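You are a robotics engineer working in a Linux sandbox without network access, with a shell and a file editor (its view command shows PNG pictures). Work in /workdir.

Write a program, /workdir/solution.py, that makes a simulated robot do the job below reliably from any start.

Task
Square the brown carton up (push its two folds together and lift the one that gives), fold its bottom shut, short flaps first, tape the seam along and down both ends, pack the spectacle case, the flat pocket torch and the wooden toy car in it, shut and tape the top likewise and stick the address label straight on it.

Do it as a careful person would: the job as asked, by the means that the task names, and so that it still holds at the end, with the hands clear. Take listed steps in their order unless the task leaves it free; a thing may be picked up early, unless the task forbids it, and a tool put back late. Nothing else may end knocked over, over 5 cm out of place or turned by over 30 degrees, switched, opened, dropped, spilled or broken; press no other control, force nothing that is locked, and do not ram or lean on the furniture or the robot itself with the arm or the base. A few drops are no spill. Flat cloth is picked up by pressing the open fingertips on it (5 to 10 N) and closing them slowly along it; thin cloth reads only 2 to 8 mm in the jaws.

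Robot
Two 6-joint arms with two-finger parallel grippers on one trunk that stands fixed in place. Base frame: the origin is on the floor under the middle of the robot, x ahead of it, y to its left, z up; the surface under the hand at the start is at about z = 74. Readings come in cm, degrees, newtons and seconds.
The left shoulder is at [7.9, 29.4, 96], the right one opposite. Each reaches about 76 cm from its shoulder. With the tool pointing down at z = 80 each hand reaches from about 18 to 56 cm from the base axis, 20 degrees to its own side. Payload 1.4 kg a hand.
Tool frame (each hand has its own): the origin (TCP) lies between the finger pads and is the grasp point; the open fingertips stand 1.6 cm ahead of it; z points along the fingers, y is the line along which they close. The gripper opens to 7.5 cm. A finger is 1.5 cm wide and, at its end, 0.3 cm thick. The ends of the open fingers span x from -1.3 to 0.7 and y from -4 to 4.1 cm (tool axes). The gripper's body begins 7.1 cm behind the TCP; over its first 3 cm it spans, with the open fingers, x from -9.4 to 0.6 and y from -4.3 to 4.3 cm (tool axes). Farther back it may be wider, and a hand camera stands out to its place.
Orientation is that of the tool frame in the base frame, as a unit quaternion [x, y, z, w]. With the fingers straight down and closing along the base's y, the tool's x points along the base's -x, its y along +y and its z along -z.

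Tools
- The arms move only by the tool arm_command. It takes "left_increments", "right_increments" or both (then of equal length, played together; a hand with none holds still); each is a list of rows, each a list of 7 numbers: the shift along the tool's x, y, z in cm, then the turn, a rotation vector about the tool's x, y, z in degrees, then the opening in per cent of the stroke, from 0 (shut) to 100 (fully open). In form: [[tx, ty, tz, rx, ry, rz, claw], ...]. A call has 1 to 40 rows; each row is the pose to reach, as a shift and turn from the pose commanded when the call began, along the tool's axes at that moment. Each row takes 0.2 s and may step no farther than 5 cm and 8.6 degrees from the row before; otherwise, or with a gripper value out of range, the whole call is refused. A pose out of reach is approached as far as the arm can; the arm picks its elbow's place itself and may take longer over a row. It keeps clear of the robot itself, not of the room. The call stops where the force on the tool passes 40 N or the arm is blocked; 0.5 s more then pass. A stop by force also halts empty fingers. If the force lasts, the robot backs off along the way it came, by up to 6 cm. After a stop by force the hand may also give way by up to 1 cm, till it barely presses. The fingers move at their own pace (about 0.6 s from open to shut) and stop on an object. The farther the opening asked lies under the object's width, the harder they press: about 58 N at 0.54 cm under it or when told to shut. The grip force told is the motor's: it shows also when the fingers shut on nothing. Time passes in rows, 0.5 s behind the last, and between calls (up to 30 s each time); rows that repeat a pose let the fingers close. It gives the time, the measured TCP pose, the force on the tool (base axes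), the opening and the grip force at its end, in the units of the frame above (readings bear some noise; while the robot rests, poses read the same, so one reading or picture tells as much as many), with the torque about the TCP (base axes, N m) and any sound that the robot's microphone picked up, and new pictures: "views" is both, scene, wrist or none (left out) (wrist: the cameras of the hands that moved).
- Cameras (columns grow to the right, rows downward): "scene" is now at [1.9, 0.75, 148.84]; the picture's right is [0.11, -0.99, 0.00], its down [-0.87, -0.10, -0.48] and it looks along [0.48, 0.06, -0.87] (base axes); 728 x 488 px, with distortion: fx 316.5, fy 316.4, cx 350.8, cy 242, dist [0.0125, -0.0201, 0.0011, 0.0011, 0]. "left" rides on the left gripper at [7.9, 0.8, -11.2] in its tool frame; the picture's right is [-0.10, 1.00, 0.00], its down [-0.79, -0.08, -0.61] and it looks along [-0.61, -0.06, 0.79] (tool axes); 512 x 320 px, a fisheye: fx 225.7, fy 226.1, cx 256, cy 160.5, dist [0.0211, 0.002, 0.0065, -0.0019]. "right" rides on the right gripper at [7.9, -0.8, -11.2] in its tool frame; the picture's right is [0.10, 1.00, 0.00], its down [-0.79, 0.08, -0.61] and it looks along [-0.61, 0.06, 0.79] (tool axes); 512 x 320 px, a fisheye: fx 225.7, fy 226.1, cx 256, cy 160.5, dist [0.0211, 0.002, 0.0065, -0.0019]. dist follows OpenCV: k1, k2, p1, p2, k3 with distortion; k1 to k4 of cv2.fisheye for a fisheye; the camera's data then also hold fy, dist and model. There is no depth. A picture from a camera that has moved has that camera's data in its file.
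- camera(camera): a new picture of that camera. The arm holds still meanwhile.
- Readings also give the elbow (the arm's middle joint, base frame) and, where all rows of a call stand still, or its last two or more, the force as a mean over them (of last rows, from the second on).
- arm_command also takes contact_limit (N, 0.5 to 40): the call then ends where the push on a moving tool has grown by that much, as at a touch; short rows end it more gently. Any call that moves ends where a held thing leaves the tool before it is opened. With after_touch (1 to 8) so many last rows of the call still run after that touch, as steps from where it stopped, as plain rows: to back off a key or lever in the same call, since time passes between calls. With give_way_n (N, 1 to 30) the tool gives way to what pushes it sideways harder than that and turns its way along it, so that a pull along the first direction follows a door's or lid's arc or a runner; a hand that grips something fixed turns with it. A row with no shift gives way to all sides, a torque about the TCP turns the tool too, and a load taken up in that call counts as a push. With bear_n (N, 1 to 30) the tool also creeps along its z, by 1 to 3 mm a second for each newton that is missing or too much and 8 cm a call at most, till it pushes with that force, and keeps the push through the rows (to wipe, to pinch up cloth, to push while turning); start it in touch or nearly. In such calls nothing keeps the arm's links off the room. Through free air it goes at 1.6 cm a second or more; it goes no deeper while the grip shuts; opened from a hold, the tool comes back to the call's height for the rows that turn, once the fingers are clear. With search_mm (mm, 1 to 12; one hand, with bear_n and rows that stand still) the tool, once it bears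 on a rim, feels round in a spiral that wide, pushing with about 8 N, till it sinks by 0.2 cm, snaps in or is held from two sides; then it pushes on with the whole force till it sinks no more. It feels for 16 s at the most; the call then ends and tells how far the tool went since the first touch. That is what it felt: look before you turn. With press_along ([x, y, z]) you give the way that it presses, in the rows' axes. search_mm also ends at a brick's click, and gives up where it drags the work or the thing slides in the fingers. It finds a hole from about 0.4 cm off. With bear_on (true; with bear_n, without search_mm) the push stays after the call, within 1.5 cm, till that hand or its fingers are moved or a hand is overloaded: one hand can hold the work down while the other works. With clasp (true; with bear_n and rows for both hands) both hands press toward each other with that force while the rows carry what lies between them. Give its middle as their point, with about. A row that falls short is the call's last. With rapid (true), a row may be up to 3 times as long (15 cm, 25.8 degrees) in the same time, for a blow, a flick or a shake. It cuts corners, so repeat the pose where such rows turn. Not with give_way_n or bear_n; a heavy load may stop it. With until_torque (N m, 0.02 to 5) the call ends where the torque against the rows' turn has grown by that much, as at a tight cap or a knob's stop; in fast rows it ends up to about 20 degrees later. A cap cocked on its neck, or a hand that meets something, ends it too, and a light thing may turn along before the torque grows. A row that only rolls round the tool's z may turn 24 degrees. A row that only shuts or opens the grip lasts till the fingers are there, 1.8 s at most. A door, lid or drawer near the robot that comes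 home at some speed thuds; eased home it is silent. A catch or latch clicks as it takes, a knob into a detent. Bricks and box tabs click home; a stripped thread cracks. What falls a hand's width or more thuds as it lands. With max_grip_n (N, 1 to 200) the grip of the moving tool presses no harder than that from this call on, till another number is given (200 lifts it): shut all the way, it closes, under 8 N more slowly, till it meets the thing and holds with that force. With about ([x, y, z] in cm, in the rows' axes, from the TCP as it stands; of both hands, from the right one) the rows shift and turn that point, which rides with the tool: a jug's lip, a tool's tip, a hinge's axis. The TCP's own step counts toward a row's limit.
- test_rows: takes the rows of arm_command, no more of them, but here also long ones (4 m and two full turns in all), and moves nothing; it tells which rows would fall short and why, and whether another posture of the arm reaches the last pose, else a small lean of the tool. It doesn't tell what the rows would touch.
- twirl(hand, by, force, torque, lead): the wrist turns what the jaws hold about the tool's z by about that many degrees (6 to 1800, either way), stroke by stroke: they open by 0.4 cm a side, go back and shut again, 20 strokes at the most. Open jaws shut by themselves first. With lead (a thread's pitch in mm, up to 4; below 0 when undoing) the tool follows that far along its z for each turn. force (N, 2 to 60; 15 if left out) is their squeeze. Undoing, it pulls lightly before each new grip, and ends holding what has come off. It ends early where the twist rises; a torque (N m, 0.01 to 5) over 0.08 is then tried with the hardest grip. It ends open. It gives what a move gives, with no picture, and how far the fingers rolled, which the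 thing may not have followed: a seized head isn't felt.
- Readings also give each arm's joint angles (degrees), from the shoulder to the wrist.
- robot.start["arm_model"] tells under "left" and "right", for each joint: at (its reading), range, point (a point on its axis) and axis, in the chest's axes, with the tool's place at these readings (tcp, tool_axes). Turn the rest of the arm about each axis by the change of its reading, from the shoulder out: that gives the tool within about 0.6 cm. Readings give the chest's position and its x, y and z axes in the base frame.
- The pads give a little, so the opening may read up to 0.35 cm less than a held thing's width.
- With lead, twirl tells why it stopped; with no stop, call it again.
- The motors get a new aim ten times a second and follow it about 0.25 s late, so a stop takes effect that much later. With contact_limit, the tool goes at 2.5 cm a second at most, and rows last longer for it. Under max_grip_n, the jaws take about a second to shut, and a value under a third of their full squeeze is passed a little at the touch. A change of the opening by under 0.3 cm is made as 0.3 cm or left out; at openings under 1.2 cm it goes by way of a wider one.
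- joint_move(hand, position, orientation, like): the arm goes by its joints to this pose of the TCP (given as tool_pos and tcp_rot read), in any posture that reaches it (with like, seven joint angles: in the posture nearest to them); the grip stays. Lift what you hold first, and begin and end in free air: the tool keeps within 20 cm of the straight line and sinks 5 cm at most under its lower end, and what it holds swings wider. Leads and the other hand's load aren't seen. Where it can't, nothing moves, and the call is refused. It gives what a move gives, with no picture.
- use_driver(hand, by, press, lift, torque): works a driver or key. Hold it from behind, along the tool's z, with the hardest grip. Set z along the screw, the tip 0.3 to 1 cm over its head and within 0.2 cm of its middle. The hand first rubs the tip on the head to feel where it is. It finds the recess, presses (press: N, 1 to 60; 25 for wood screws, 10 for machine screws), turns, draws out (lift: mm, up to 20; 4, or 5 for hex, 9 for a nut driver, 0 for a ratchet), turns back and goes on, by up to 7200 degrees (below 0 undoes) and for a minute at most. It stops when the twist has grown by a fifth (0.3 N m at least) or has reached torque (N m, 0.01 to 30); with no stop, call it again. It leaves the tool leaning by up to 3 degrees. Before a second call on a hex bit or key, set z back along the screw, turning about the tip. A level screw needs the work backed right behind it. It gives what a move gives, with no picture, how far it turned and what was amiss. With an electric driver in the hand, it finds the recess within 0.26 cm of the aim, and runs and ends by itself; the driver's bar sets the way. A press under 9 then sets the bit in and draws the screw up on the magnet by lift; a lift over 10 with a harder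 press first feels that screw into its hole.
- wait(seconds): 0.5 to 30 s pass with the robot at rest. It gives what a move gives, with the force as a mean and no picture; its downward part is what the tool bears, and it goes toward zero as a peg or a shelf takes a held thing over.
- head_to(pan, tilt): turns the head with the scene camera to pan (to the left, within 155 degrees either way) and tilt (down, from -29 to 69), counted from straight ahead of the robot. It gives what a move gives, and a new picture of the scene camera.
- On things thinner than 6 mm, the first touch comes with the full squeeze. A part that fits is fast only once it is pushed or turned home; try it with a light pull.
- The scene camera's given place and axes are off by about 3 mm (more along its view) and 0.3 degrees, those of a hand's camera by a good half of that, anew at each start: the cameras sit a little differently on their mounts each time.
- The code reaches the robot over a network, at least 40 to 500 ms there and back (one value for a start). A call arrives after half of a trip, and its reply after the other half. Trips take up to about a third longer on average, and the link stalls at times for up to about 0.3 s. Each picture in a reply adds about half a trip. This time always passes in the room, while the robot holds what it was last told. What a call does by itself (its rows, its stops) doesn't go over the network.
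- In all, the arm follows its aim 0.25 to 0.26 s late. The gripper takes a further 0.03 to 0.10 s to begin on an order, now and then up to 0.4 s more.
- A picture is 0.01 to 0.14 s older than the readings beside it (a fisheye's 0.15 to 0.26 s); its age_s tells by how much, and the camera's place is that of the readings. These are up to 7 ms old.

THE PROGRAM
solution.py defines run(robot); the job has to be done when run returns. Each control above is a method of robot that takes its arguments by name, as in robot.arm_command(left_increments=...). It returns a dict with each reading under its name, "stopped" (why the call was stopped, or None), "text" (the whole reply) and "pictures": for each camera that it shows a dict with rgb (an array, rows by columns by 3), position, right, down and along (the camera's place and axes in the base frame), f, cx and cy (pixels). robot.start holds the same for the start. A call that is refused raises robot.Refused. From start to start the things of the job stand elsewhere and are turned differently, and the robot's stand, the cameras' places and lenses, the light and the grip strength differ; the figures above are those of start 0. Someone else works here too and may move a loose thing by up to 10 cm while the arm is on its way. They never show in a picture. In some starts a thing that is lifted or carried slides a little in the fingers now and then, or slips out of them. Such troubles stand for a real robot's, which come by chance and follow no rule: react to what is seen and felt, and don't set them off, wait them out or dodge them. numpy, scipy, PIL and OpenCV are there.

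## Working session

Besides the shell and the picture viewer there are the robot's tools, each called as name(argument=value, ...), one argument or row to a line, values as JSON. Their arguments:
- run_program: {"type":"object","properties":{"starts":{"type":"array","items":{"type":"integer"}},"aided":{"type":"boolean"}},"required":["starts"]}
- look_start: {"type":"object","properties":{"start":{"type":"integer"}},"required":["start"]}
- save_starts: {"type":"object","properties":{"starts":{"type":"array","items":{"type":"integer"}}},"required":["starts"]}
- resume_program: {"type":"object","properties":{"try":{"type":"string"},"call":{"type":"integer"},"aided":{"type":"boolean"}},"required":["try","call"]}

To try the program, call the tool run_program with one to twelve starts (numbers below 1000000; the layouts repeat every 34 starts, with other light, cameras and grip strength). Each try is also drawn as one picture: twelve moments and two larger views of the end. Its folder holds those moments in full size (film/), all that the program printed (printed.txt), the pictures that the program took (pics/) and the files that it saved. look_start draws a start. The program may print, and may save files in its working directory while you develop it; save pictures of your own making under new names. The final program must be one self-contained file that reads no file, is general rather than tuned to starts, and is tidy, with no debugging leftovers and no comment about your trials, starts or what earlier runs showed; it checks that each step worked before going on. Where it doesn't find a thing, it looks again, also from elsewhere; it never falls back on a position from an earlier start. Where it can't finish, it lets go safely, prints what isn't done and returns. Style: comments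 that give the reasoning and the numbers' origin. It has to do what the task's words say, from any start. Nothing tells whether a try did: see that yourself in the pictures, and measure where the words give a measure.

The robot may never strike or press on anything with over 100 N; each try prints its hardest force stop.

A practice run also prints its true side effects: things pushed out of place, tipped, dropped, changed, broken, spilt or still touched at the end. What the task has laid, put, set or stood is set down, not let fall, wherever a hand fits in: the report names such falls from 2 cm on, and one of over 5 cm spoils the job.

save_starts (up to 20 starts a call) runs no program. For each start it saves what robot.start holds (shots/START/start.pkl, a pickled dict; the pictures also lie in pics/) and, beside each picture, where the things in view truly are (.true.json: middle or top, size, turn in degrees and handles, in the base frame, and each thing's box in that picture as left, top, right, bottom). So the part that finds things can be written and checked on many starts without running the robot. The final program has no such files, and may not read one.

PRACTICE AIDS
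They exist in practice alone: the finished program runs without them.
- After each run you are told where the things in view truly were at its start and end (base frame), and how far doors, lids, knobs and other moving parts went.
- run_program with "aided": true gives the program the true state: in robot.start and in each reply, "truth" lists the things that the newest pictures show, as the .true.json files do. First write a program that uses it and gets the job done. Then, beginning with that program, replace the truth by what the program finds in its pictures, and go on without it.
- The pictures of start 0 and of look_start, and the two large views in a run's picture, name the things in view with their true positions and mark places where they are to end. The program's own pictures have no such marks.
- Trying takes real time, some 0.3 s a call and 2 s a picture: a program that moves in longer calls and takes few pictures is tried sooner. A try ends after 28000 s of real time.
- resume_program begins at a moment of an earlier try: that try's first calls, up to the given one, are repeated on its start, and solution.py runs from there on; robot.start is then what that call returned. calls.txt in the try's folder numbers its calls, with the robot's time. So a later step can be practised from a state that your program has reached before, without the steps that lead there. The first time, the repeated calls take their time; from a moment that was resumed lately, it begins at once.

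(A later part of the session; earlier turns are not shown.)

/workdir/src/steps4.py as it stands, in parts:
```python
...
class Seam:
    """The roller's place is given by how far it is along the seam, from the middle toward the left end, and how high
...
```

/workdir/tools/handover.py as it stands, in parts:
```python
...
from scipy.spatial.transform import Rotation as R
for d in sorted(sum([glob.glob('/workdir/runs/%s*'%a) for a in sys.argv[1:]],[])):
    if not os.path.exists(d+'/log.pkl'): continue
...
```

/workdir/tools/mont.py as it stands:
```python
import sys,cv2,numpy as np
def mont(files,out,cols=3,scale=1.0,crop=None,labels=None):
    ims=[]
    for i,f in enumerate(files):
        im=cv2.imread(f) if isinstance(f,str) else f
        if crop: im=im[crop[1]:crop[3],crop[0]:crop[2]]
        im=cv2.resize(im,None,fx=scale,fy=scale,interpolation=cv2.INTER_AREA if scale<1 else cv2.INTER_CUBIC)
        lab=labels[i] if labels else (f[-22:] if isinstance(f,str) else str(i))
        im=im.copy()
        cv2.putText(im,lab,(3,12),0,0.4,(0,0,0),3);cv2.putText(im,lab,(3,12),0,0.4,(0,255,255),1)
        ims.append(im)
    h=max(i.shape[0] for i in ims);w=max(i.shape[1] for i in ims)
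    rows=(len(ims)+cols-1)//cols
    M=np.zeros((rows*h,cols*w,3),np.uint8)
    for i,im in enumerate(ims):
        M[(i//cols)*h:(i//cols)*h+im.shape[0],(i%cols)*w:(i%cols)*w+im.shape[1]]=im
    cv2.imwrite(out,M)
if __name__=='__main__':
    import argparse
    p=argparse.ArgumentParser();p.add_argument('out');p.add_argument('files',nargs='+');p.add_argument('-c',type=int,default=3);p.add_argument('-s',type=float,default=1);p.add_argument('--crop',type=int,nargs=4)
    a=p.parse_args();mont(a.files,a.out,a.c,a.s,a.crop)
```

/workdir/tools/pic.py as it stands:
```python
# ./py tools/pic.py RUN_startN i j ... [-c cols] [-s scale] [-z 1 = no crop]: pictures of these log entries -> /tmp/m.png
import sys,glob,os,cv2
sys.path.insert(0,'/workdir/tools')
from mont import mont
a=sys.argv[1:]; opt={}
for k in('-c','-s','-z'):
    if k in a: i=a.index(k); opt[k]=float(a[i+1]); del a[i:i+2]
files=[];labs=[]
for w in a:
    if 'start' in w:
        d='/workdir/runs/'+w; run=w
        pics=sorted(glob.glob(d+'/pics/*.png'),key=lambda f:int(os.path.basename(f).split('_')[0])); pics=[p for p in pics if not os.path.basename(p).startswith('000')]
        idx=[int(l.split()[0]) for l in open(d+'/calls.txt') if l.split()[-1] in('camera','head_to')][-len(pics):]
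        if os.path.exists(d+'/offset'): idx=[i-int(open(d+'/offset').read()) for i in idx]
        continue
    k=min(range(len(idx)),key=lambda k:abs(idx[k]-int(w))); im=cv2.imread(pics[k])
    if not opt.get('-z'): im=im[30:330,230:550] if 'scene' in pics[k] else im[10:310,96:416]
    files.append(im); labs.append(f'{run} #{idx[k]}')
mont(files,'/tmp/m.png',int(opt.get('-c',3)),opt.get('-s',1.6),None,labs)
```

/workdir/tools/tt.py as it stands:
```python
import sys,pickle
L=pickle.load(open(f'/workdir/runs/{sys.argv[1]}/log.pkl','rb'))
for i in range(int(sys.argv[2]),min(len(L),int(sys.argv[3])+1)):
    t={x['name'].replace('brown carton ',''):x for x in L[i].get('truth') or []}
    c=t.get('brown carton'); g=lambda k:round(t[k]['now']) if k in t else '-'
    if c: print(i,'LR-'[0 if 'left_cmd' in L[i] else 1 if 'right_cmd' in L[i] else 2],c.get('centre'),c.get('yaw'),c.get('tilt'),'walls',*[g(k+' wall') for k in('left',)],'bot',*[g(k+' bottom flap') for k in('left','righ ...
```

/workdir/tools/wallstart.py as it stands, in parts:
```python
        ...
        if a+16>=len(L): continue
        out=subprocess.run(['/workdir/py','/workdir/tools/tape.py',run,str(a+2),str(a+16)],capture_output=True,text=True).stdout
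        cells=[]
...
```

```bash
cd /workdir && cat src/steps5.py src/steps6.py
```

```text
# ---------------------------------------------------------------- turning over
# Between two finger ends the carton swings as on an axle. This point of the end walls is about level with its centre of
# mass and nearer, so that the carton comes to hang with its far wall down once it is lifted by 5.5 cm.
AXLE, LIFT = vec(0, -4.2, -1.6), 8.0


def laid_over(carton, shift):
    """The carton after that quarter turn and a shift, seen from its open end."""
    T = turned(carton.T, carton.seam, -90, apply(carton.T, AXLE)) @ pose(0 * Z, rot(X, 180))
    return Carton(T, carton.shear, carton.lower, carton.upper).moved(shift).resting()


def clasp_plan(job, shift, skip=()):
    """The hands only shift, for the carton slides out between finger ends that turn. They keep out of its swing."""
    carton = job.carton
    swing = Block(carton.T @ pose(AXLE + 4 * Z), (LENGTH + 2 * CARD, 28, 36))

    def way(hand, *slope):
        T, out = on_end_wall(carton, hand, AXLE, *slope), OUTWARD[hand] * carton.seam
        held = [T, shifted(T, LIFT * Z), shifted(T, shift + 0.8 * Z)]
        if all(solve(hand, squeezing(hand, H, 18, carton))[1] > 2 for H in held):
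            return [shifted(T, 3 * out), *held, shifted(held[-1], 4 * out + 2 * Z)]

    return choose_clasp(job, way, [[swing]] * 3 + [laid_over(carton, shift).blocks()] * 2, skip)


def choose_lying_place(job):
    """How far to shift the carton so that it can be stood up again, were the loose things away. Reserves the room."""
    loose, best = ["tape gun", *GOODS], (-99, None, None)
    for along, across in sorted(itertools.product((0, -4, 4, 8), (0, 4, 8, 12)), key=lambda p: math.dist(p, (0, 4))):
        shift = along * job.carton.seam + across * job.carton.across
        cartons = carton_way(job, laid_over(job.carton, shift), loose)
        spheres = np.vstack([filled(c.blocks()) for c in cartons[:-1]])
        score = min(room(spheres, job.others("carton", *loose) + TRUNK) - 0.5, job.inside_edge([cartons[0].middle]) - 7)
        plans = []
        for plan in (lambda: stand_plan(job, cartons, loose), lambda: clasp_plan(job, shift, loose)):
            if score > best[0]:
                plans.append(plan())
                score = min(score, plans[-1].score)
        if score > best[0]:
            ways = [("left", plans[0].way), *plans[1].way.items()]
            best = (score, shift, np.vstack([spheres, *[b for hand, way in ways for b in job.shapes(hand, way, 0)]]))
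        if score > 0.5:
            break
    if best[1] is None:
        raise Failed("found no place to turn the carton over")
    job.reserve(best[2])
    return best[1]


def lay_over(job, shift, force):
    """Lifts the carton between the hands till it has swung round, and lays it on its far wall. Tells whether it did."""
    carton, plan = job.carton, feasible(clasp_plan(job, shift), "clasp the carton", -2)
    for hand in HANDS:
        job.opening[hand] = 0
        job.travel(hand, plan.way[hand][0])
    if not still_there(job):
        return False
    stages = [(1, 0), (1, force), (1, force), (2, force), (3, force), (3, 0)]
    job.glide(**{h: [squeezing(h, plan.way[h][i], push, carton) for i, push in stages] for h in HANDS}, step=0.7)
    job.glide(**{hand: plan.way[hand][-1:] for hand in HANDS}, step=1.5)
    # Lying, the carton shows the head no more of the tape than a tail.
    sight = job.look()
    tape = sight.mask("tape") & (sight.draw([prism(carton.T, oblong(32, 36), 0, HEIGHT / 2)]) > 0)
    strip = sight.draw([prism(carton.T, oblong(LENGTH, 4.8), HEIGHT / 2, HEIGHT / 2)])
    if TRACE: print("   tape", tape.sum(), strip.sum())
    if np.count_nonzero(tape) > 0.7 * np.count_nonzero(strip):
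        see_again(job)
        return False
    job.put_carton(laid_over(carton, shift))
    return True


def turn_over(job):
    """A quarter turn between the hands, and another one by a flap."""
    for force in (18, 18, 21, 24):
        shift = choose_lying_place(job)
        make_room(job)
        if lay_over(job, shift, force):
            break
        job.park(*HANDS)
    else:
        raise Failed("the carton did not swing over")
    job.reserve()
    see_again(job)
    job.park("right")
    stand_up(job)
    steer(job, "left")
    off_flap(job, "left", 1)
    job.park("left")
    see_again(job)


# ---------------------------------------------------------------- packing
def in_carton(carton, along, across, height, tilt=0.0):
    """The hand pointing down into the carton with its camera toward the left end and its finger ends at that height over
    the bottom. It is 20.2 cm long, so it fits no other way. A tilt takes the finger ends toward the far wall."""
    p = carton.middle + along * carton.seam + across * carton.across + (height - HEIGHT / 2) * Z
    return tip_at(p, rot(carton.seam, tilt) @ frame(-Z, x=-carton.seam))


def packing_way(carton, across, height, tilt, ease):
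    """The hand goes in with room on the fingers' side. Then it shifts till they touch the flap there, which leaves all
    the spare 1.8 cm to the camera, whatever the errors. Over the carton it leans as far as the arm's reach asks."""
    rim = HEIGHT + FLAP
    return [in_carton(carton, -0.5, 0, rim + 3.5, ease), in_carton(carton, -0.5, 0, rim - 4, ease / 3),
            in_carton(carton, -0.5, 0, rim - 8.5), in_carton(carton, 2.0, 0, rim - 8.5),
            in_carton(carton, 1.6, across, rim - 9, tilt), in_carton(carton, 1.4, across, height + 1, tilt)]


# Where each thing goes: how far from the middle toward the far wall, on how high a bed, and the hand's tilt. The hand is
# too long to reach the carton's ends, so there are two lanes only and the torch lies on the case. The wrist's motor
# stands out toward the far flap, so that lane is nearer to the middle.
PACKING = {"spectacle case": (-3.6, 0, -5), "wooden toy car": (3.1, 0, 13), "flat pocket torch": (-3.4, 3.4, -2)}


def shows_inside(job, name):
    sight = job.look("right")
    mouth = prism(job.carton.T, oblong(LENGTH - 2, WIDTH - 2), -3, 0)
    return np.count_nonzero(sight.mask(GOODS[name][0]) & (sight.draw([mouth]) > 0)) > 150


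def within_reach(job, name, place, spare=1.2):
    """Whether the right hand can take a good there from straight above, as it has to for packing."""
    return any(plan.score > spare for plan in good_grips(job, name, place, "right", upright=True))


@again_if_missed
@again_if_lost
def pack_good(job, name):
    def grip(place):
        if not within_reach(job, name, place, -1):
            raise Missed("cannot reach the " + name)
        return "right", good_grips(job, name, place, "right", upright=True)[0].way

    for _ in range(3):
        if not within_reach(job, name, job.places[name], 0.2):
            move_good(job, name, partial(within_reach, job, name))
    job.park("left")
    take_good(job, name, grip)
    across, bed, tilt = PACKING[name]
    for _ in range(4):
        plan = feasible(job.choose("right", lambda ease: packing_way(job.carton, across, bed + 1.3, tilt, ease), [range(0, 31, 6)],
                                   cost=lambda ease: 0.04 * ease, enough=2.0, opening=job.width("right"), skip=["carton"]),
                        "reach into the carton")
        job.travel("right", plan.way[0], step=3, turn=6)
        if still_there(job):
            break
    job.settle({"right": plan.way[0]}, turn=True)
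    job.move("right", *[job.ahead("right", T) for T in plan.way[1:3]], step=1.5, turn=4)
    job.move("right", *[job.ahead("right", T) for T in plan.way[3:]], step=1.2, turn=4)
    job.feel(["right"], -Z, farthest=2.2)
    job.jaws("right", job.width("right") + (1.0 if name != "wooden toy car" else 1.4), max_grip_n=200)
    job.load["right"] = job.load["right"][:0]
    job.move("right", plan.way[-2], in_carton(job.carton, 1.2, 0, 11), *plan.way[1::-1], step=1.5, turn=4)
    if not shows_inside(job, name):
        raise Failed("the %s does not show in the carton" % name)


def pack(job):
    """The car may go in at any time, so it goes first if it lies at hand or where the others have to be passed on."""
    case, car, torch = PACKING
    for name in (case, torch, car):
        for blocking in (car, torch):
            if (name not in job.places or within_reach(job, name, job.places[name], 0.2)
                    or moving_plan(job, name, partial(within_reach, job, name)).score > -1):
                break
            if blocking == car and car in job.places:
                pack_good(job, car)
            elif blocking == torch != name:
                move_good(job, torch, lambda place: place[1, 3] > 22)
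        if name in job.places:
            pack_good(job, name)


# ---------------------------------------------------------------- the label
LABEL_HELD = vec(-3.7, 0, 0)  # the finger ends stop 0.4 cm short of the feeder
LABEL_ASIDE = 3.6  # from the seam, so that the label lies on one flap as on the leaflet


def label_grip(flip, slant, pitch=0):
    """The jaws over and under the end of the label that juts out."""
    return tip_at(LABEL_HELD, rot(Y, pitch) @ frame(heading(slant), y=flip * Z))


def label_place(carton):
    return carton.T @ pose([0, LABEL_ASIDE, HEIGHT / 2 + CARD])


def laying(place, flip, slant, pitch):
    """The hand comes down till the label, drooping head first, has slid out flat. The lower finger stays clear of the top."""
    return [shifted(place @ label_grip(flip, slant, pitch), up * Z) for up in (10, 4, 1.0)]


def label_plan(job):
    label, place = job.places["label"], label_place(job.carton)

    def way(flip, slant, taking, pitch):
        T = label @ label_grip(flip, slant, taking)
        return [shifted(T, -4 * label[:3, 0]), shifted(T, 0.2 * Z), shifted(T, 7 * Z + label[:3, 0]), *laying(place, flip, slant, pitch)]

    return job.choose("left", way, [(1, -1), (0, -15, 15, -30, 30), (0, 10, 20, 30), (20, 26, 32)], opening=[4, 4, 0, 0, 0, 0],
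                      cost=lambda flip, slant, taking, pitch: 0.03 * (abs(slant) + taking + pitch - 20), enough=2.0,
                      skip=["label", "carton"], work=[job.blocks["label"][:1]] * 3 + [job.carton.blocks()] * 3)


def see_label(job, place):
    """Where the label lies on the carton, from its white part between the head and the end that may still be held up."""
    sight = job.look()
    white = ~grown(~grown(sight.mask("grey") & (sight.light > 0.1), 2), 2)
    score = np.where(white, 1.0, np.where(sight.mask("card", "tape"), -1.0, 0.0))
    flat = sight.draw([prism(place @ pose(5 * X), oblong(14, 18), 0, 0)]) > 0

    def solids(x, y, yaw):
        return [prism(place @ pose([x, y, 0], rot(Z, yaw)) @ pose(-0.9 * X), oblong(LABEL[0] - 1.8, LABEL[1]), 0, 0)]

    (x, y, yaw), share, against = sight.fit(score * flat, solids, [(0, y, 0) for y in (-2, 0, 2)], (1.5, 1.5, 8))
    if TRACE or KEEP.get("label"): print("   label %.1f %.1f %.1f" % (x, y, yaw), round(share, 2), round(against, 2), true_label(job))
    return place @ pose([x, y, 0], rot(Z, yaw)) if share > 0.25 and against < 0.1 else None


@again_if_missed
def lay_label(job):
    """Peels the label off its feeder and lays it on the carton, where it slides freely till it is pressed."""
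    job.search("label")
    label, plan = job.places["label"], feasible(label_plan(job), "reach the label", -2.5)
    job.opening["left"] = 4
    job.travel("left", plan.way[0])
    if job.find("label", job.look()) and differ(job.places["label"], label, 1.2, 6):
        raise Missed("the label has moved")
    job.settle({"left": plan.way[0]}, turn=True)
    job.move("left", job.ahead("left", plan.way[1]), step=1)
    job.jaws("left", 0)
    job.move("left", plan.way[2], step=0.8)
    flip, slant, _, pitch = plan.choice
    job.load["left"] = Block(inv(label_grip(flip, slant)) @ pose([1, 0, -1.5]), (9, LABEL[1], 3)).balls()
    job.travel("left", plan.way[3], step=3, turn=6)
    job.load["left"] = job.load["left"][:0]
    place = aim = label_place(see_again(job))
    for _ in range(3):
        over, near, low = laying(aim, flip, slant, pitch)
        job.move("left", job.ahead("left", near), step=1.5, turn=4)
        job.move("left", job.ahead("left", low), step=0.7)
        seen = see_label(job, place)
        if seen is None:
            job.move("left", over)
            raise Missed("the label does not show on the carton")
        if not differ(seen, place, 1.0, 1.5):
            break
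        job.move("left", job.ahead("left", near), step=1)
        aim = place @ inv(seen) @ aim
    else:
        job.move("left", job.ahead("left", laying(aim, flip, slant, pitch)[2]), step=0.7, turn=3)
    return place


def stick_label(job):
    """The right hand presses the label's head on before the left one lets go, and then rubs all of it down."""
    place = lay_label(job)
    strokes = [apply(place, [x, y, 0]) for x, y in ((3.5, 0), (-4.8, 0), (-4.8, 2.5), (4.8, 2.5), (4.8, -2.5), (-4.8, -2.5), (0, 0), (5, 0))]

    def way(*slope):
        return [pointing(p, *slope) for p in [strokes[0] + 5 * Z, *strokes]]

    mates = [job.body("left")] * 2 + job.shapes("left", [PARKED["left"]]) * (len(strokes) - 1)
    plan = feasible(job.choose("right", way, [(80, 70, 60, 50), range(-60, 101, 20), (0, 90, -90, 180)], opening=0, skip=["carton"],
                               cost=lambda pitch, azimuth, roll: 0.02 * (80 - pitch), enough=2.5, mates=mates,
                               work=[job.carton.blocks()] * len(mates)), "press the label on")
    job.opening["right"] = 0
    job.travel("right", plan.way[0])
    job.move("right", job.ahead("right", shifted(plan.way[1], 1.5 * Z)), step=1)
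    job.feel(["right"], -Z, 4, 0.25)
    job.jaws("left", 1.2)
    job.move("left", *[shifted(job.aim["left"], -back * place[:3, 0] + up * Z) for back, up in ((4, 0.4), (7, 5))], step=1)
    job.park("left")
    job.move("right", *[shifted(job.aim["right"], p - strokes[0]) for p in strokes[1:]], step=1)
    job.move("right", shifted(job.aim["right"], 6 * Z))
    job.park("right")
    place = label_place(see_again(job))
    seen = see_label(job, place)
    if seen is None or differ(seen, place, 3, 5):
        raise Failed("the label is not straight on the carton")
```

```bash
cd /workdir && cat tools/tape.py; ./py tools/tt.py 078_start0 300 346 | awk 'NR%2==0'; ./py tools/tape.py 078_start0 300 335 | cut -c1-170; echo; ./py tools/tt.py 078_start4 600 616;  ./py tools/tape.py 078_start4 629 687 | cut -c1-170 | awk 'NR%3==1'
```

```text
# ./py tools/tape.py RUN i j : roller (read, true) in the seam frame; true is relative to the true carton
import sys
exec(open('/workdir/tools/st.py').read())
from scipy.optimize import least_squares
run=sys.argv[1]; a,b=int(sys.argv[2]),int(sys.argv[3]); L=pickle.load(open(f'/workdir/runs/{run}/log.pkl','rb')); job=load(run,a); seam=Seam(job.carton)
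B=np.column_stack([seam.way,cross(Z,seam.way),Z]); MID=vec(-14.15,5,0); HANDLE=vec(-8.85,-1.8,0)
for l in L:
    g={x['name']:x for x in l.get('truth') or []}.get('blue tape gun')
    if g and abs(g.get('tilt',0))<2 and g['centre'][2]<78 and 'handles' in g: HANDLE=rot(Z,-g['yaw'])@(vec(*g['handles'][0])-vec(*g['centre'])); break
def true_gun(g,G):
    def f(r):
        R=Rot.from_rotvec(r).as_matrix()@G[:3,:3]
        return [*((R@HANDLE-(vec(*g['handles'][0])-vec(*g['centre'])))/0.05),(acos(R[2,2])-g.get('tilt',0))/0.4,wrap(bearing(R[:,0])-g['yaw'])/0.4*min(1,3*np.hypot(*R[:2,0])),*(r/0.2)]
    R=Rot.from_rotvec(least_squares(f,np.zeros(3)).x).as_matrix()@G[:3,:3]
    return pose(vec(*g['centre'])-R@MID,R)
for i in range(a,b+1):
    l=L[i]
    if 'right_tool_pos' not in l: continue
    job.now=l; G=job.at('right')@inv(TAPING_GRIP); t={x['name']:x for x in l.get('truth') or []}; g=t.get('blue tape gun'); c=t.get('brown carton')
    s=f"{i} {'LR'['right_cmd' in l]} roller {(G[:3,3]-seam.top)@B} lean {90-acos(G[:3,0]@seam.way):.0f} F {(job.force('right')@B).round()}"
    if g and c and 'handles' in g:
        T=true_gun(g,G); box=min([(vec(*c["centre"])-job.carton.side(k)[0]-.17*job.carton.side(k)[2])@B for k in(1,3)],key=np.linalg.norm); dy=wrap(c['yaw']-bearing(job.carton.seam),180); p=(T[:3,3]-seam.top)@B-box*[1,1,0]; p[1]-=p[0]*sin(dy)
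        s+=f" TRUE {p} lean {90-acos(T[:3,0]@seam.way):.0f} yaw {90-acos(T[:3,2]@seam.way):.0f} tip {90-acos(T[2,2]):.0f} box {box[:2]} {dy:.0f}"
    print(s,f"L {job.tip('left')[2]-seam.top[2]:.1f} {job.force('left')[2]:.0f}",l['text'].partition('heard:')[2].split('\n')[0])
301 R [36.5, -25.0, 87.1] -47.0 90 walls 89 bot 90 - 90 88 top -1 1 1 1 
303 - [36.5, -25.0, 87.1] -47.0 90 walls 89 bot 90 90 90 88 top -1 - 1 1 
305 R [36.5, -25.0, 87.1] -47.0 90 walls 89 bot 90 90 90 88 top -1 - 1 1 
307 L [36.5, -25.0, 87.1] -47.0 90 walls 89 bot 90 90 90 88 top -1 - 1 1 
309 L [36.1, -25.4, 87.1] -47.0 90 walls 89 bot 90 90 90 88 top -1 1 5 -4 
311 - [36.3, -25.2, 87.1] -47.0 90 walls 89 bot 90 - 90 88 top -1 1 4 -2 
313 R [36.4, -25.1, 87.1] -47.0 90 walls 89 bot 90 - 90 88 top -1 1 2 -1 
315 R [36.5, -25.0, 87.1] -47.0 90 walls 89 bot 90 - 90 88 top -1 1 1 0 
317 R [36.5, -25.0, 87.1] -47.0 90 walls 89 bot 90 - 90 88 top -1 1 1 1 
319 R [36.6, -24.9, 87.1] -47.0 90 walls 89 bot 90 - 90 88 top -1 1 0 1 
321 R [36.6, -24.9, 87.1] -47.0 90 walls 89 bot 90 - 90 88 top -1 1 0 2 
323 R [36.7, -24.9, 87.1] -47.0 90 walls 89 bot 90 - 90 88 top -1 1 0 2 
325 R [37.6, -25.4, 87.1] -44.0 90 walls 89 bot 90 - 90 88 top -1 1 0 2 
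327 R [40.7, -26.9, 87.1] -36.0 90 walls 89 bot 90 - 90 88 top -1 1 0 -1 
329 R [40.7, -26.9, 87.1] -36.0 90 walls 89 bot 90 - 90 88 top -1 1 0 0 
331 R [40.7, -26.9, 87.1] -36.0 90 walls 89 bot 90 - 90 88 top -1 1 0 -1 
333 R [40.7, -26.9, 87.1] -36.0 90 walls 89 bot 90 - 90 88 top -1 1 0 -1 
335 R [40.7, -26.9, 87.1] -36.0 90 walls 89 bot 90 - 90 88 top -1 1 0 0 draw_tape
337 - [40.8, -26.8, 87.1] -36.0 90 walls 89 bot 90 - 90 88 top -1 1 0 0 
339 R [40.8, -26.8, 87.1] -36.0 90 walls 89 bot 90 - 90 88 top -1 1 0 0 
341 R [40.8, -26.8, 87.1] -36.0 90 walls 89 bot 90 - 90 88 top -1 1 0 0 
343 R [40.8, -26.8, 87.1] -36.0 90 walls 89 bot 90 - 90 88 top -1 1 0 0 
345 - [40.8, -26.8, 87.1] -36.0 90 walls - bot - - 90 - top - - - - 
300 R roller [-12.6  -1.3   2.2] lean 11 F [ 3.  2. -5.] TRUE [-10.6  -0.3   1.5] lean 18 yaw -2 tip 2 box [-0.2  0.5] 0 L 0.5 16 
301 R roller [-11.   -1.    1.9] lean 11 F [-3.  0.  5.] TRUE [-8.5 -0.1  1.4] lean 19 yaw -1 tip 3 box [-0.2  0.5] 0 L 0.5 16  rip
302 R roller [-10.4  -1.4   2.4] lean 7 F [-3. -2.  3.] TRUE [-7.9 -0.5  1.4] lean 14 yaw 1 tip 3 box [-0.2  0.5] 0 L 0.5 17 
304 R roller [-4.8 -1.8  3.2] lean -4 F [-2. -0.  5.] TRUE [-3.  -0.7  1.4] lean 2 yaw 1 tip 2 box [-0.2  0.5] 0 L 0.5 18  rip, rip, rip
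305 R roller [ 0.4 -1.5  3.9] lean -11 F [-2. -1.  4.] TRUE [1.8 0.2 1.4] lean -6 yaw 1 tip 4 box [-0.2  0.5] 0 L 0.5 17  rip, rip
306 L roller [ 0.5 -1.5  3.9] lean -11 F [-2. -0.  3.] TRUE [1.8 0.2 1.4] lean -6 yaw 1 tip 4 box [-0.2  0.5] 0 L 5.4 -1 
307 L roller [ 0.5 -1.5  3.9] lean -11 F [-1. -1.  2.] TRUE [1.8 0.2 1.4] lean -6 yaw 1 tip 4 box [-0.2  0.5] 0 L 3.1 -0 
308 L roller [ 0.6 -1.4  3.9] lean -11 F [-1.  0.  3.] TRUE [ 1.9 -0.4  1.4] lean -6 yaw 1 tip 4 box [-0.2  1.2] 0 L 1.0 19  rip
309 L roller [ 0.6 -1.4  3.9] lean -11 F [-2. -1.  2.] TRUE [ 1.9 -0.2  1.4] lean -6 yaw 1 tip 4 box [-0.2  1. ] 0 L 1.1 15 
310 L roller [ 0.6 -1.5  3.9] lean -11 F [-1. -1.  2.] TRUE [2.  0.  1.4] lean -5 yaw -0 tip 4 box [-0.2  0.7] 0 L 1.1 11 
312 R roller [ 2.6 -1.1  4.5] lean -23 F [-0. -1.  0.] TRUE [2.8 0.8 1.5] lean -20 yaw -1 tip 5 box [-0.2  0.7] 0 L 1.1 12 
313 R roller [4.9 0.1 4.1] lean -37 F [ 0. -1.  2.] TRUE [4.1 2.  1.2] lean -35 yaw 1 tip 7 box [-0.2  0.6] 0 L 1.1 13  rip
314 R roller [6.  0.5 3.5] lean -51 F [-0.  0. -0.] TRUE [4.2 1.9 1.3] lean -52 yaw 2 tip 6 box [-0.2  0.5] 0 L 1.1 13 
315 R roller [7.5 0.5 3.2] lean -52 F [-1. -0.  1.] TRUE [5.3 1.8 1.3] lean -54 yaw 2 tip 6 box [-0.2  0.5] 0 L 1.1 11 
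316 R roller [8.3 0.5 3.2] lean -53 F [-1.  3. -2.] TRUE [6.1 2.  1.3] lean -54 yaw 3 tip 6 box [-0.2  0.5] 0 L 1.1 13 
317 R roller [9.1 0.6 3.1] lean -52 F [-2.  2. -0.] TRUE [6.9 1.9 1.2] lean -54 yaw 2 tip 6 box [-0.2  0.5] 0 L 1.1 12 
318 R roller [9.9 0.6 3.1] lean -53 F [-2.  2. -1.] TRUE [7.6 1.9 1.3] lean -54 yaw 2 tip 6 box [-0.2  0.5] 0 L 1.1 12 
319 R roller [10.7  0.6  3.1] lean -53 F [-3.  3. -3.] TRUE [8.3 2.  1.4] lean -54 yaw 3 tip 6 box [-0.2  0.3] 0 L 1.1 13 
320 R roller [11.5  0.5  3. ] lean -52 F [ 1.  1. -0.] TRUE [9.1 1.9 1.3] lean -54 yaw 2 tip 6 box [-0.2  0.3] 0 L 1.1 13 
321 R roller [12.3  0.5  3. ] lean -52 F [-1.  3. -2.] TRUE [9.9 1.9 1.3] lean -54 yaw 2 tip 6 box [-0.2  0.3] 0 L 1.1 12 
322 R roller [13.4  0.3  3. ] lean -52 F [ 2.  4. -1.] TRUE [11.1  1.6  1.3] lean -54 yaw 2 tip 5 box [-0.3  0.2] 0 L 1.1 12 
323 R roller [16.4 -0.8  1.6] lean -48 F [-1.  1. -4.] TRUE [14.1  0.5 -0.5] lean -49 yaw -1 tip 5 box [-0.3  0.2] 0 L 1.1 12  snap
324 R roller [13.6  0.2  2.3] lean -53 F [ 6.  0. -0.] TRUE [11.7  1.   0.6] lean -55 yaw 1 tip 3 box [-0.5  0.1] 1 L 1.1 12  rip
325 R roller [12.8  0.4  2.6] lean -53 F [ 6. -1. -2.] TRUE [11.8  0.8  1. ] lean -55 yaw 1 tip 3 box [-1.2 -0.1] 3 L 1.1 10 
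326 R roller [11.   0.3  1.8] lean -60 F [7. 1. 8.] TRUE [13.   0.7  0.8] lean -62 yaw 2 tip 4 box [-4.4 -1.3] 11 L 1.1 10 
327 R roller [13.7  0.1  1.8] lean -52 F [-0.  0. -6.] TRUE [15.7  0.4  0.1] lean -54 yaw 2 tip 5 box [-4.4 -1.3] 11 L 1.1 10 
328 R roller [10.9  2.8  3.3] lean -58 F [ 2. -1. -3.] TRUE [12.9  3.4  1.9] lean -59 yaw 5 tip 7 box [-4.4 -1.3] 11 L 1.1 11 
329 R roller [10.7  1.8  1.6] lean -59 F [ 8. -0.  8.] TRUE [12.8  3.   0.6] lean -61 yaw 6 tip 5 box [-4.4 -1.3] 11 L 1.1 10 
330 R roller [13.6  1.1  1.9] lean -52 F [-0. -0. -5.] TRUE [15.7  2.3  0.5] lean -54 yaw 4 tip 7 box [-4.4 -1.3] 11 L 1.1 12 
331 R roller [11.   1.   3.2] lean -57 F [ 0. -1. -4.] TRUE [13.5  2.6  1.9] lean -58 yaw 7 tip 8 box [-4.4 -1.3] 11 L 1.1 12 
332 R roller [11.4  0.7 -0.8] lean -56 F [ 1. -0. -3.] TRUE [13.6  2.3 -2.1] lean -58 yaw 7 tip 8 box [-4.4 -1.3] 11 L 1.1 10 
333 R roller [11.2  0.5 -0.9] lean -49 F [ 1. -0. -6.] TRUE [13.5  2.5 -2.5] lean -50 yaw 5 tip 9 box [-4.4 -1.3] 11 L 1.1 11 
334 R roller [11.   0.3 -0.9] lean -43 F [ 4.  1. -3.] TRUE [13.8  2.5 -2.8] lean -43 yaw 5 tip 9 box [-4.4 -1.3] 11 L 1.1 10  snap
335 R roller [19.8 -1.   6.6] lean -19 F [ 1.  1. -7.] TRUE [22.8  0.1  4.2] lean -19 yaw 3 tip 9 box [-4.4 -1.3] 11 L 1.1 11 

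600 L [54.8, -17.6, 79.2] -57.0 90 walls - bot - - - - top - - - - shut_end
601 L [54.8, -17.6, 79.2] -57.0 90 walls 90 bot 90 90 90 90 top 87 87 50 50 
602 R [54.8, -17.6, 79.2] -57.0 90 walls 90 bot 90 90 90 90 top 87 87 - 50 
603 - [54.8, -17.6, 79.2] -57.0 90 walls 90 bot 90 90 90 90 top 87 87 - 50 
604 L [52.2, -12.2, 79.2] -56.0 90 walls 90 bot 90 90 - 90 top 87 87 50 50 
605 - [52.2, -12.2, 79.2] -56.0 90 walls 90 bot 90 90 - 90 top 87 87 50 50 
606 L [52.2, -12.2, 79.2] -56.0 90 walls 90 bot 90 90 - 90 top 87 87 50 50 
607 R [52.2, -12.2, 79.2] -56.0 90 walls 90 bot 90 90 90 90 top 87 87 - 50 
608 - [52.2, -12.2, 79.2] -56.0 90 walls 90 bot 90 90 90 90 top 87 87 - 50 
609 L [51.1, -11.8, 79.3] -50.0 90 walls 90 bot 90 90 - 90 top 87 87 50 50 
610 - [51.1, -11.8, 79.3] -50.0 90 walls 90 bot 90 90 - 90 top 87 87 50 50 
611 L [51.1, -11.8, 79.3] -50.0 90 walls 90 bot 90 90 90 90 top 87 87 - 50 
612 R [51.1, -11.8, 79.3] -50.0 90 walls 90 bot 90 90 90 90 top 87 87 - 50 
613 - [51.1, -11.8, 79.3] -50.0 90 walls 90 bot 90 90 90 90 top 87 87 - 50 
614 L [44.0, -16.7, 79.3] -42.0 90 walls 90 bot 90 90 - 90 top 87 87 50 50 
615 - [44.0, -16.7, 79.3] -42.0 90 walls 90 bot 90 90 - 90 top 87 87 50 50 slide_to
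616 R [44.0, -16.7, 79.3] -42.0 90 walls 90 bot 90 - 90 90 top 87 87 50 50 
629 L roller [-7.7  3.3  5.7] lean 20 F [-3. -1. -4.] TRUE [-6.6  4.7  5.7] lean 21 yaw 15 tip 7 box [-0.2 -0.5] 0 L 0.1 25 
633 R roller [-13.4   0.5  -4.7] lean 6 F [-6.  0. -3.] TRUE [-12.8   2.3  -5.2] lean 7 yaw 2 tip 0 box [-0.2 -0.5] 0 L 0.1 24 
636 R roller [-13.7   0.9  -4.6] lean 7 F [-0.  0. -3.] TRUE [-12.7   2.6  -4.9] lean 9 yaw 0 tip 1 box [-0.2 -0.5] 0 L 0.1 24 
639 R roller [-13.5   0.8  -4.6] lean 7 F [-1. -0. -3.] TRUE [-12.8   2.5  -4.9] lean 8 yaw 1 tip 1 box [-0.2 -0.5] 0 L 0.2 24 
642 R roller [-13.6   1.6  -4.8] lean 7 F [-0.  1. -3.] TRUE [-12.7   3.4  -5.1] lean 8 yaw 1 tip 1 box [-0.2 -0.5] 0 L 0.2 25 
645 R roller [-13.5  -0.1  -4.7] lean 7 F [ 2.  0. -4.] TRUE [-12.7   1.7  -5. ] lean 8 yaw 1 tip 0 box [-0.2 -0.5] 0 L 0.2 26 
648 R roller [-13.5   0.7  -4.6] lean 7 F [-2. -0. -4.] TRUE [-12.7   2.3  -4.9] lean 8 yaw 1 tip 0 box [-0.2 -0.5] 0 L 0.2 25 
651 R roller [-13.    0.7  -1.4] lean 7 F [-2. -0. -6.] TRUE [-12.6   2.5  -1.7] lean 8 yaw 1 tip 0 box [-0.2 -0.5] 0 L 0.2 24 
654 R roller [-13.    0.7  -0.2] lean 7 F [-3. -1. -5.] TRUE [-12.6   2.3  -0.6] lean 8 yaw 2 tip 1 box [-0.2 -0.5] 0 L 0.2 25 
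657 R roller [-9.5  0.9  0.9] lean 11 F [-3.  1.  3.] TRUE [-8.2  2.4  0.9] lean 13 yaw 2 tip 0 box [-0.2 -0.5] 0 L 0.2 24 
661 R roller [0.4 0.8 0.9] lean -11 F [-1.  0.  3.] TRUE [1.2 1.9 0.9] lean -10 yaw 4 tip -1 box [-0.2 -0.5] 0 L 0.2 25 
664 L roller [0.4 0.8 1. ] lean -11 F [-1.  0.  1.] TRUE [1.3 2.1 0.9] lean -9 yaw 3 tip -1 box [-0.2 -0.5] 0 L -0.1 14 
668 R roller [3.3 1.  1. ] lean -25 F [-1. -0. -0.] TRUE [4.4 2.2 0.9] lean -23 yaw 3 tip -2 box [-0.2 -0.5] 0 L -0.2 16 
671 R roller [9.  1.4 1.4] lean -53 F [-2. -0.  1.] TRUE [9.9 2.8 0.9] lean -51 yaw 1 tip -1 box [-0.2 -0.5] 0 L -0.2 15 
674 R roller [10.9  1.8 -1.2] lean -51 F [ 4.  0. -3.] TRUE [12.6  2.7 -2.1] lean -48 yaw 1 tip -3 box [-0.2 -0.5] 0 L -0.2 15 
677 R roller [11.4  1.7 -0.8] lean -51 F [ 0.  0. -5.] TRUE [12.7  2.9 -1.6] lean -48 yaw 0 tip -2 box [-0.2 -0.5] 0 L -0.2 15 
680 R roller [11.4  2.8 -0.8] lean -51 F [-0. -1. -4.] TRUE [12.7  3.9 -1.6] lean -48 yaw 0 tip -2 box [-0.2 -0.5] 0 L -0.2 16 
683 R roller [10.9  0.6 -3.9] lean -45 F [ 6. -1. -3.] TRUE [12.6  1.6 -4.7] lean -41 yaw 0 tip -3 box [-0.2 -0.5] 0 L -0.2 15 
686 R roller [11.5 -0.4 -3.6] lean -26 F [ 2. -0. -5.] TRUE [13.3  0.6 -3.9] lean -23 yaw -0 tip -4 box [-0.3 -0.6] 0 L -0.2 16 
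```

```bash
cd /workdir && cat > tools/lateral.py <<'E'
# true-read lateral offset of the roller by phase, and the error of Seam.centre
import sys,subprocess,re,glob,os,pickle,numpy as np
for d in sorted(sum([glob.glob('/workdir/runs/%s*'%a) for a in sys.argv[1:]],[])):
    run=os.path.basename(d); txt=open(d+'/printed.txt').read()
    for m in re.finditer(r'== press_long_flaps #(\d+)(.*?)== draw_tape #(\d+)',txt,re.S):
        a,b=int(m[1]),int(m[3]); out=subprocess.run(['/workdir/py','/workdir/tools/tape.py',run,str(a+1),str(b)],capture_output=True,text=True).stdout
        rows=[]
        for l in out.split('\n'):
            k=re.match(r'(\d+) (.) roller \[(.*?)\] lean (\S+) .*TRUE \[(.*?)\] lean (\S+)',l)
            if k: rows.append((int(k[1]),k[2],*map(float,k[3].split()),float(k[4]),*map(float,k[5].split()),float(k[6])))
        ph={'hover':lambda r:r[2]<-7 and r[4]>2.5 and r[8]>2.2 and r[5]<12,'wall':lambda r:r[6]<-12 and r[6]>-13.2 and r[8]<-1.5,'top1':lambda r:-9<r[6]<-5 and r[8]<1.8,'top2':lambda r:0<r[6]<3 and r[8]<1.8 and r[5]>-15,
            'lean':lambda r:6<r[6]<11 and r[5]<-40 and r[8]<1.8,'end':lambda r:12<r[6]<13.1 and r[8]<-1 and r[5]<-40}
        s=''
        for n,f in ph.items():
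            R=[r for r in rows if f(r)]
            s+=' %s %s'%(n,'%4.1f/%4.1f'%(np.median([r[7] for r in R]),np.median([r[7]-r[3] for r in R])) if R else '   -     ')
        print(run[2:].replace('start',''),a,s,'|',' '.join('%s(%s)'%(c[0],c[1][1:]) for c in re.findall(r'centre (\S+) (\S+)',m[2])))
E
./py tools/lateral.py 078 077
```

```text
7_0 278  hover  1.4/ 1.4 wall -1.1/ 1.2 top1 -1.1/ 1.0 top2 -0.2/ 1.6 lean -0.1/ 0.5 end    -      | 2.1(.86) -0.7(.75) 0.7(.92)
7_0 355  hover  2.0/ 2.1 wall -0.9/ 1.4 top1 -0.6/ 1.4 top2 -0.4/ 1.7 lean -1.1/ 0.9 end -2.3/ 0.3 | 2.4(.86) -0.5(.80) 0.6(.95)
7_0 427  hover  1.3/ 1.5 wall -1.0/ 1.3 top1 -0.7/ 1.4 top2 -0.4/ 1.6 lean -1.5/ 0.7 end -2.6/ 0.7 | 2.0(.83) -0.5(.80) 0.6(.89)
7_1 215  hover  0.7/ 0.2 wall -1.0/ 0.2 top1 -0.7/ 0.3 top2    -      lean -0.5/-0.9 end -0.9/-0.9 | 1.0(.69) -0.9(.61) 0.6(.80)
7_1 561  hover  0.4/ 0.2 wall -0.7/-0.1 top1 -0.1/ 0.0 top2    -      lean -0.5/-0.3 end -1.1/-0.8 | 0.6(.67) -0.4(.76) 0.5(.86)
7_1 626  hover  0.0/-0.1 wall -0.8/ 0.0 top1 -0.1/ 0.3 top2    -      lean -0.6/-0.2 end -1.3/-0.6 | 0.7(.64) -0.4(.67) 0.3(.78)
7_1 690  hover  0.3/ 0.1 wall -0.7/ 0.0 top1 -0.7/ 0.0 top2    -      lean -0.4/-0.2 end -1.3/-0.6 | 0.7(.65) -0.4(.63) 0.2(.76)
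7_10 278  hover  0.4/-0.3 wall -0.6/-0.4 top1 -0.6/-0.2 top2 -0.4/-0.3 lean -0.8/-1.5 end -1.5/-1.8 | 0.3(.84) -0.3(.82) 0.3(.88)
7_17 223  hover  1.8/ 1.0 wall -1.0/ 0.5 top1 -0.7/ 0.5 top2    -      lean -0.1/-0.1 end -0.6/-0.4 | 1.4(.99) -0.9(.91) 0.1(.00)
7_17 505  hover  1.1/ 1.1 wall -1.6/-0.2 top1 -1.0/ 0.0 top2    -      lean -0.2/-0.2 end -1.0/-0.9 | 1.3(.92) -1.0(.83) -0.1(.07)
7_17 569  hover  2.1/ 2.1 wall -0.1/ 2.0 top1  0.1/ 2.0 top2    -      lean -0.1/ 1.6 end -0.8/ 1.1 | 2.1(.92) -0.2(.00) 0.0(.12)
7_17 630  hover  1.8/ 1.8 wall -0.5/ 1.5 top1 -0.2/ 1.6 top2    -      lean  0.0/ 1.5 end -0.6/ 1.1 | 1.9(.00) -0.2(.92) 0.0(.08)
7_20 179  hover -0.2/-0.3 wall -0.9/-0.4 top1 -0.4/-0.5 top2 -0.9/-0.7 lean -0.9/-1.5 end -1.1/-1.6 | 0.4(.79) -0.2(.83) 0.3(.90)
7_20 498  hover  0.3/ 0.0 wall -1.0/-0.1 top1 -0.6/-0.1 top2    -      lean -0.9/-0.7 end -1.5/-1.1 | 1.1(.81) -0.6(.80) 0.6(.94)
7_20 569  hover  0.1/ 0.1 wall -1.1/-0.1 top1 -0.8/-0.0 top2    -      lean -0.9/-0.6 end -1.5/-1.0 | 0.8(.79) -0.5(.77) 0.1(.93)
7_20 636  hover -0.2/-0.2 wall -1.1/-0.3 top1 -0.7/-0.3 top2 -0.2/ 0.1 lean -1.3/-0.8 end -2.0/-1.4 | 0.7(.73) -0.5(.73) 0.4(.86)
8_0 281  hover  1.6/ 1.5 wall -0.3/ 1.0 top1 -0.3/ 0.9 top2  0.1/ 1.6 lean  1.9/ 1.4 end    -      | 2.3(.73) -0.1(.86) 0.7(.95)
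8_1 234  hover -0.4/-1.5 wall -0.2/-1.3 top1  0.0/-1.1 top2    -      lean  0.1/-1.0 end  0.0/-1.4 | 0.6(.62) 0.4(.67) 0.2(.83)
8_1 557  hover  0.4/ 0.8 wall  0.1/ 0.6 top1  0.2/ 0.9 top2  0.2/ 1.9 lean  0.1/ 2.2 end  0.2/ 2.3 | 1.1(.63) 0.5(.65) 0.5(.78)
8_10 281  hover -0.1/-0.2 wall  0.2/-0.3 top1  0.4/-0.3 top2 -0.2/-0.2 lean -0.4/-1.1 end    -      | 0.3(.79) 0.6(.80) 0.4(.90)
8_17 228  hover  1.6/ 1.7 wall  0.4/ 1.5 top1  0.4/ 1.6 top2    -      lean  0.8/ 1.7 end    -      | 1.8(.89) 0.5(.88) 0.0(.04)
8_17 510  hover  1.9/ 1.8 wall  0.4/ 1.6 top1  0.2/ 1.6 top2    -      lean  0.4/ 1.6 end  0.9/ 1.5 | 2.0(.77) 0.2(.75) 0.1(.95)
8_20 181  hover -0.3/-0.3 wall  0.0/-0.5 top1  0.2/-0.7 top2    -      lean -0.2/-1.2 end -0.3/-1.9 | 0.1(.72) 0.4(.67) 0.4(.90)
8_3 191  hover  0.0/-0.2 wall  0.9/ 0.1 top1  0.9/-0.2 top2 -0.8/-0.7 lean  0.6/-0.5 end  0.9/-0.6 | -0.1(.96) 0.9(.88) -0.3(.90)
8_4 211  hover  1.4/ 1.3 wall  0.4/ 1.0 top1  0.3/ 1.1 top2 -0.6/ 0.7 lean  0.6/ 1.0 end  1.4/ 1.2 | 1.4(.82) 0.6(.85) 0.0(.99)
8_4 282  hover  1.1/ 1.0 wall  0.4/ 1.3 top1  0.4/ 1.1 top2 -0.6/ 0.9 lean  0.6/ 1.1 end  1.0/ 0.9 | 1.5(.91) 0.6(.92) -0.2(.96)
8_4 353  hover  1.5/ 1.4 wall  0.5/ 1.5 top1  0.6/ 1.4 top2 -0.8/ 0.9 lean  0.4/ 1.1 end  0.6/ 0.9 | 1.7(.98) 0.6(.97) -0.2(.02)
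8_4 628  hover  1.9/ 1.7 wall  2.5/ 1.8 top1  2.2/ 1.5 top2  2.1/ 1.3 lean  2.8/ 1.4 end  2.9/ 1.0 | 2.0(.45) 2.3(.36) 2.3(.40)
8_4 710  hover  1.6/ 1.5 wall  2.3/ 1.6 top1  1.5/ 1.4 top2  1.0/ 1.1 lean  1.8/ 1.2 end  1.9/ 0.8 | 1.7(.39) 1.4(.40) 1.3(.42)
8_4 785  hover  1.6/ 1.3 wall  2.0/ 1.4 top1  2.2/ 1.3 top2  1.6/ 1.0 lean  2.5/ 1.0 end  2.5/ 0.8 | 1.8(.40) 2.2(.30) 1.9(.34)
8_4 869  hover  1.5/ 1.3 wall  2.2/ 1.5 top1  2.4/ 1.5 top2  1.9/ 1.1 lean  2.5/ 1.0 end  2.8/ 0.9 | 1.7(.40) 2.2(.31) 2.2(.37)
```

```bash
cd /workdir && grep -n "def dark_line" -A22 src/see.py; ./py tools/pic.py 078_start4 631 659 666 078_start0 283 303 311 -c 3 -s 1.6
```

```text
132:    def dark_line(self, T, length, piece, ground):
133-        """The sharpest dark line that runs along x within 3 cm of the origin of T, with such ground on both sides.
134-        Gives its y, and by how much the best piece of it is darker."""
135-        xs, ys = np.arange(-length / 2, length / 2, 0.25), np.arange(-3.8, 3.8, 0.1)
136-        px = self.project(apply(T, [[x, y, 0] for x in xs for y in ys])).reshape(len(xs), len(ys), 2).astype(np.float32)
137-        light, ground = (cv2.remap(image.astype(np.float32), px, None, cv2.INTER_LINEAR) for image in (self.light, ground))
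138-        depth = (np.minimum(light[:, :-16], light[:, 16:]) - light[:, 8:-8]) * (ground[:, :-16] * ground[:, 16:] > 0.99)
139-        depth = cv2.blur(depth, (3, 4 * piece), borderType=cv2.BORDER_CONSTANT).max(0)
140-        return ys[8 + depth.argmax()], depth.max()
141-
142-    def table(self):
143-        """The outline of the table top in the base frame."""
144-        solid = cv2.morphologyEx(self.mask("table").astype(np.uint8), cv2.MORPH_OPEN, np.ones((7, 7)))
145-        hull = cv2.convexHull(cv2.findNonZero(solid))
146-        return cv2.convexHull(self.on_plane(hull[:, 0], TABLE * Z)[:, :2].astype(np.float32))
147-
148-
149-# The things to pack: colour and size.
150-GOODS = {"spectacle case": ("red", (14.8, 5.2, 3.4)), "wooden toy car": ("lime", (9.6, 4.9, 3.8)),
151-         "flat pocket torch": ("blue", (10.0, 5.0, 3.0))}
152-
153-
154-def good_solids(name, T):
```

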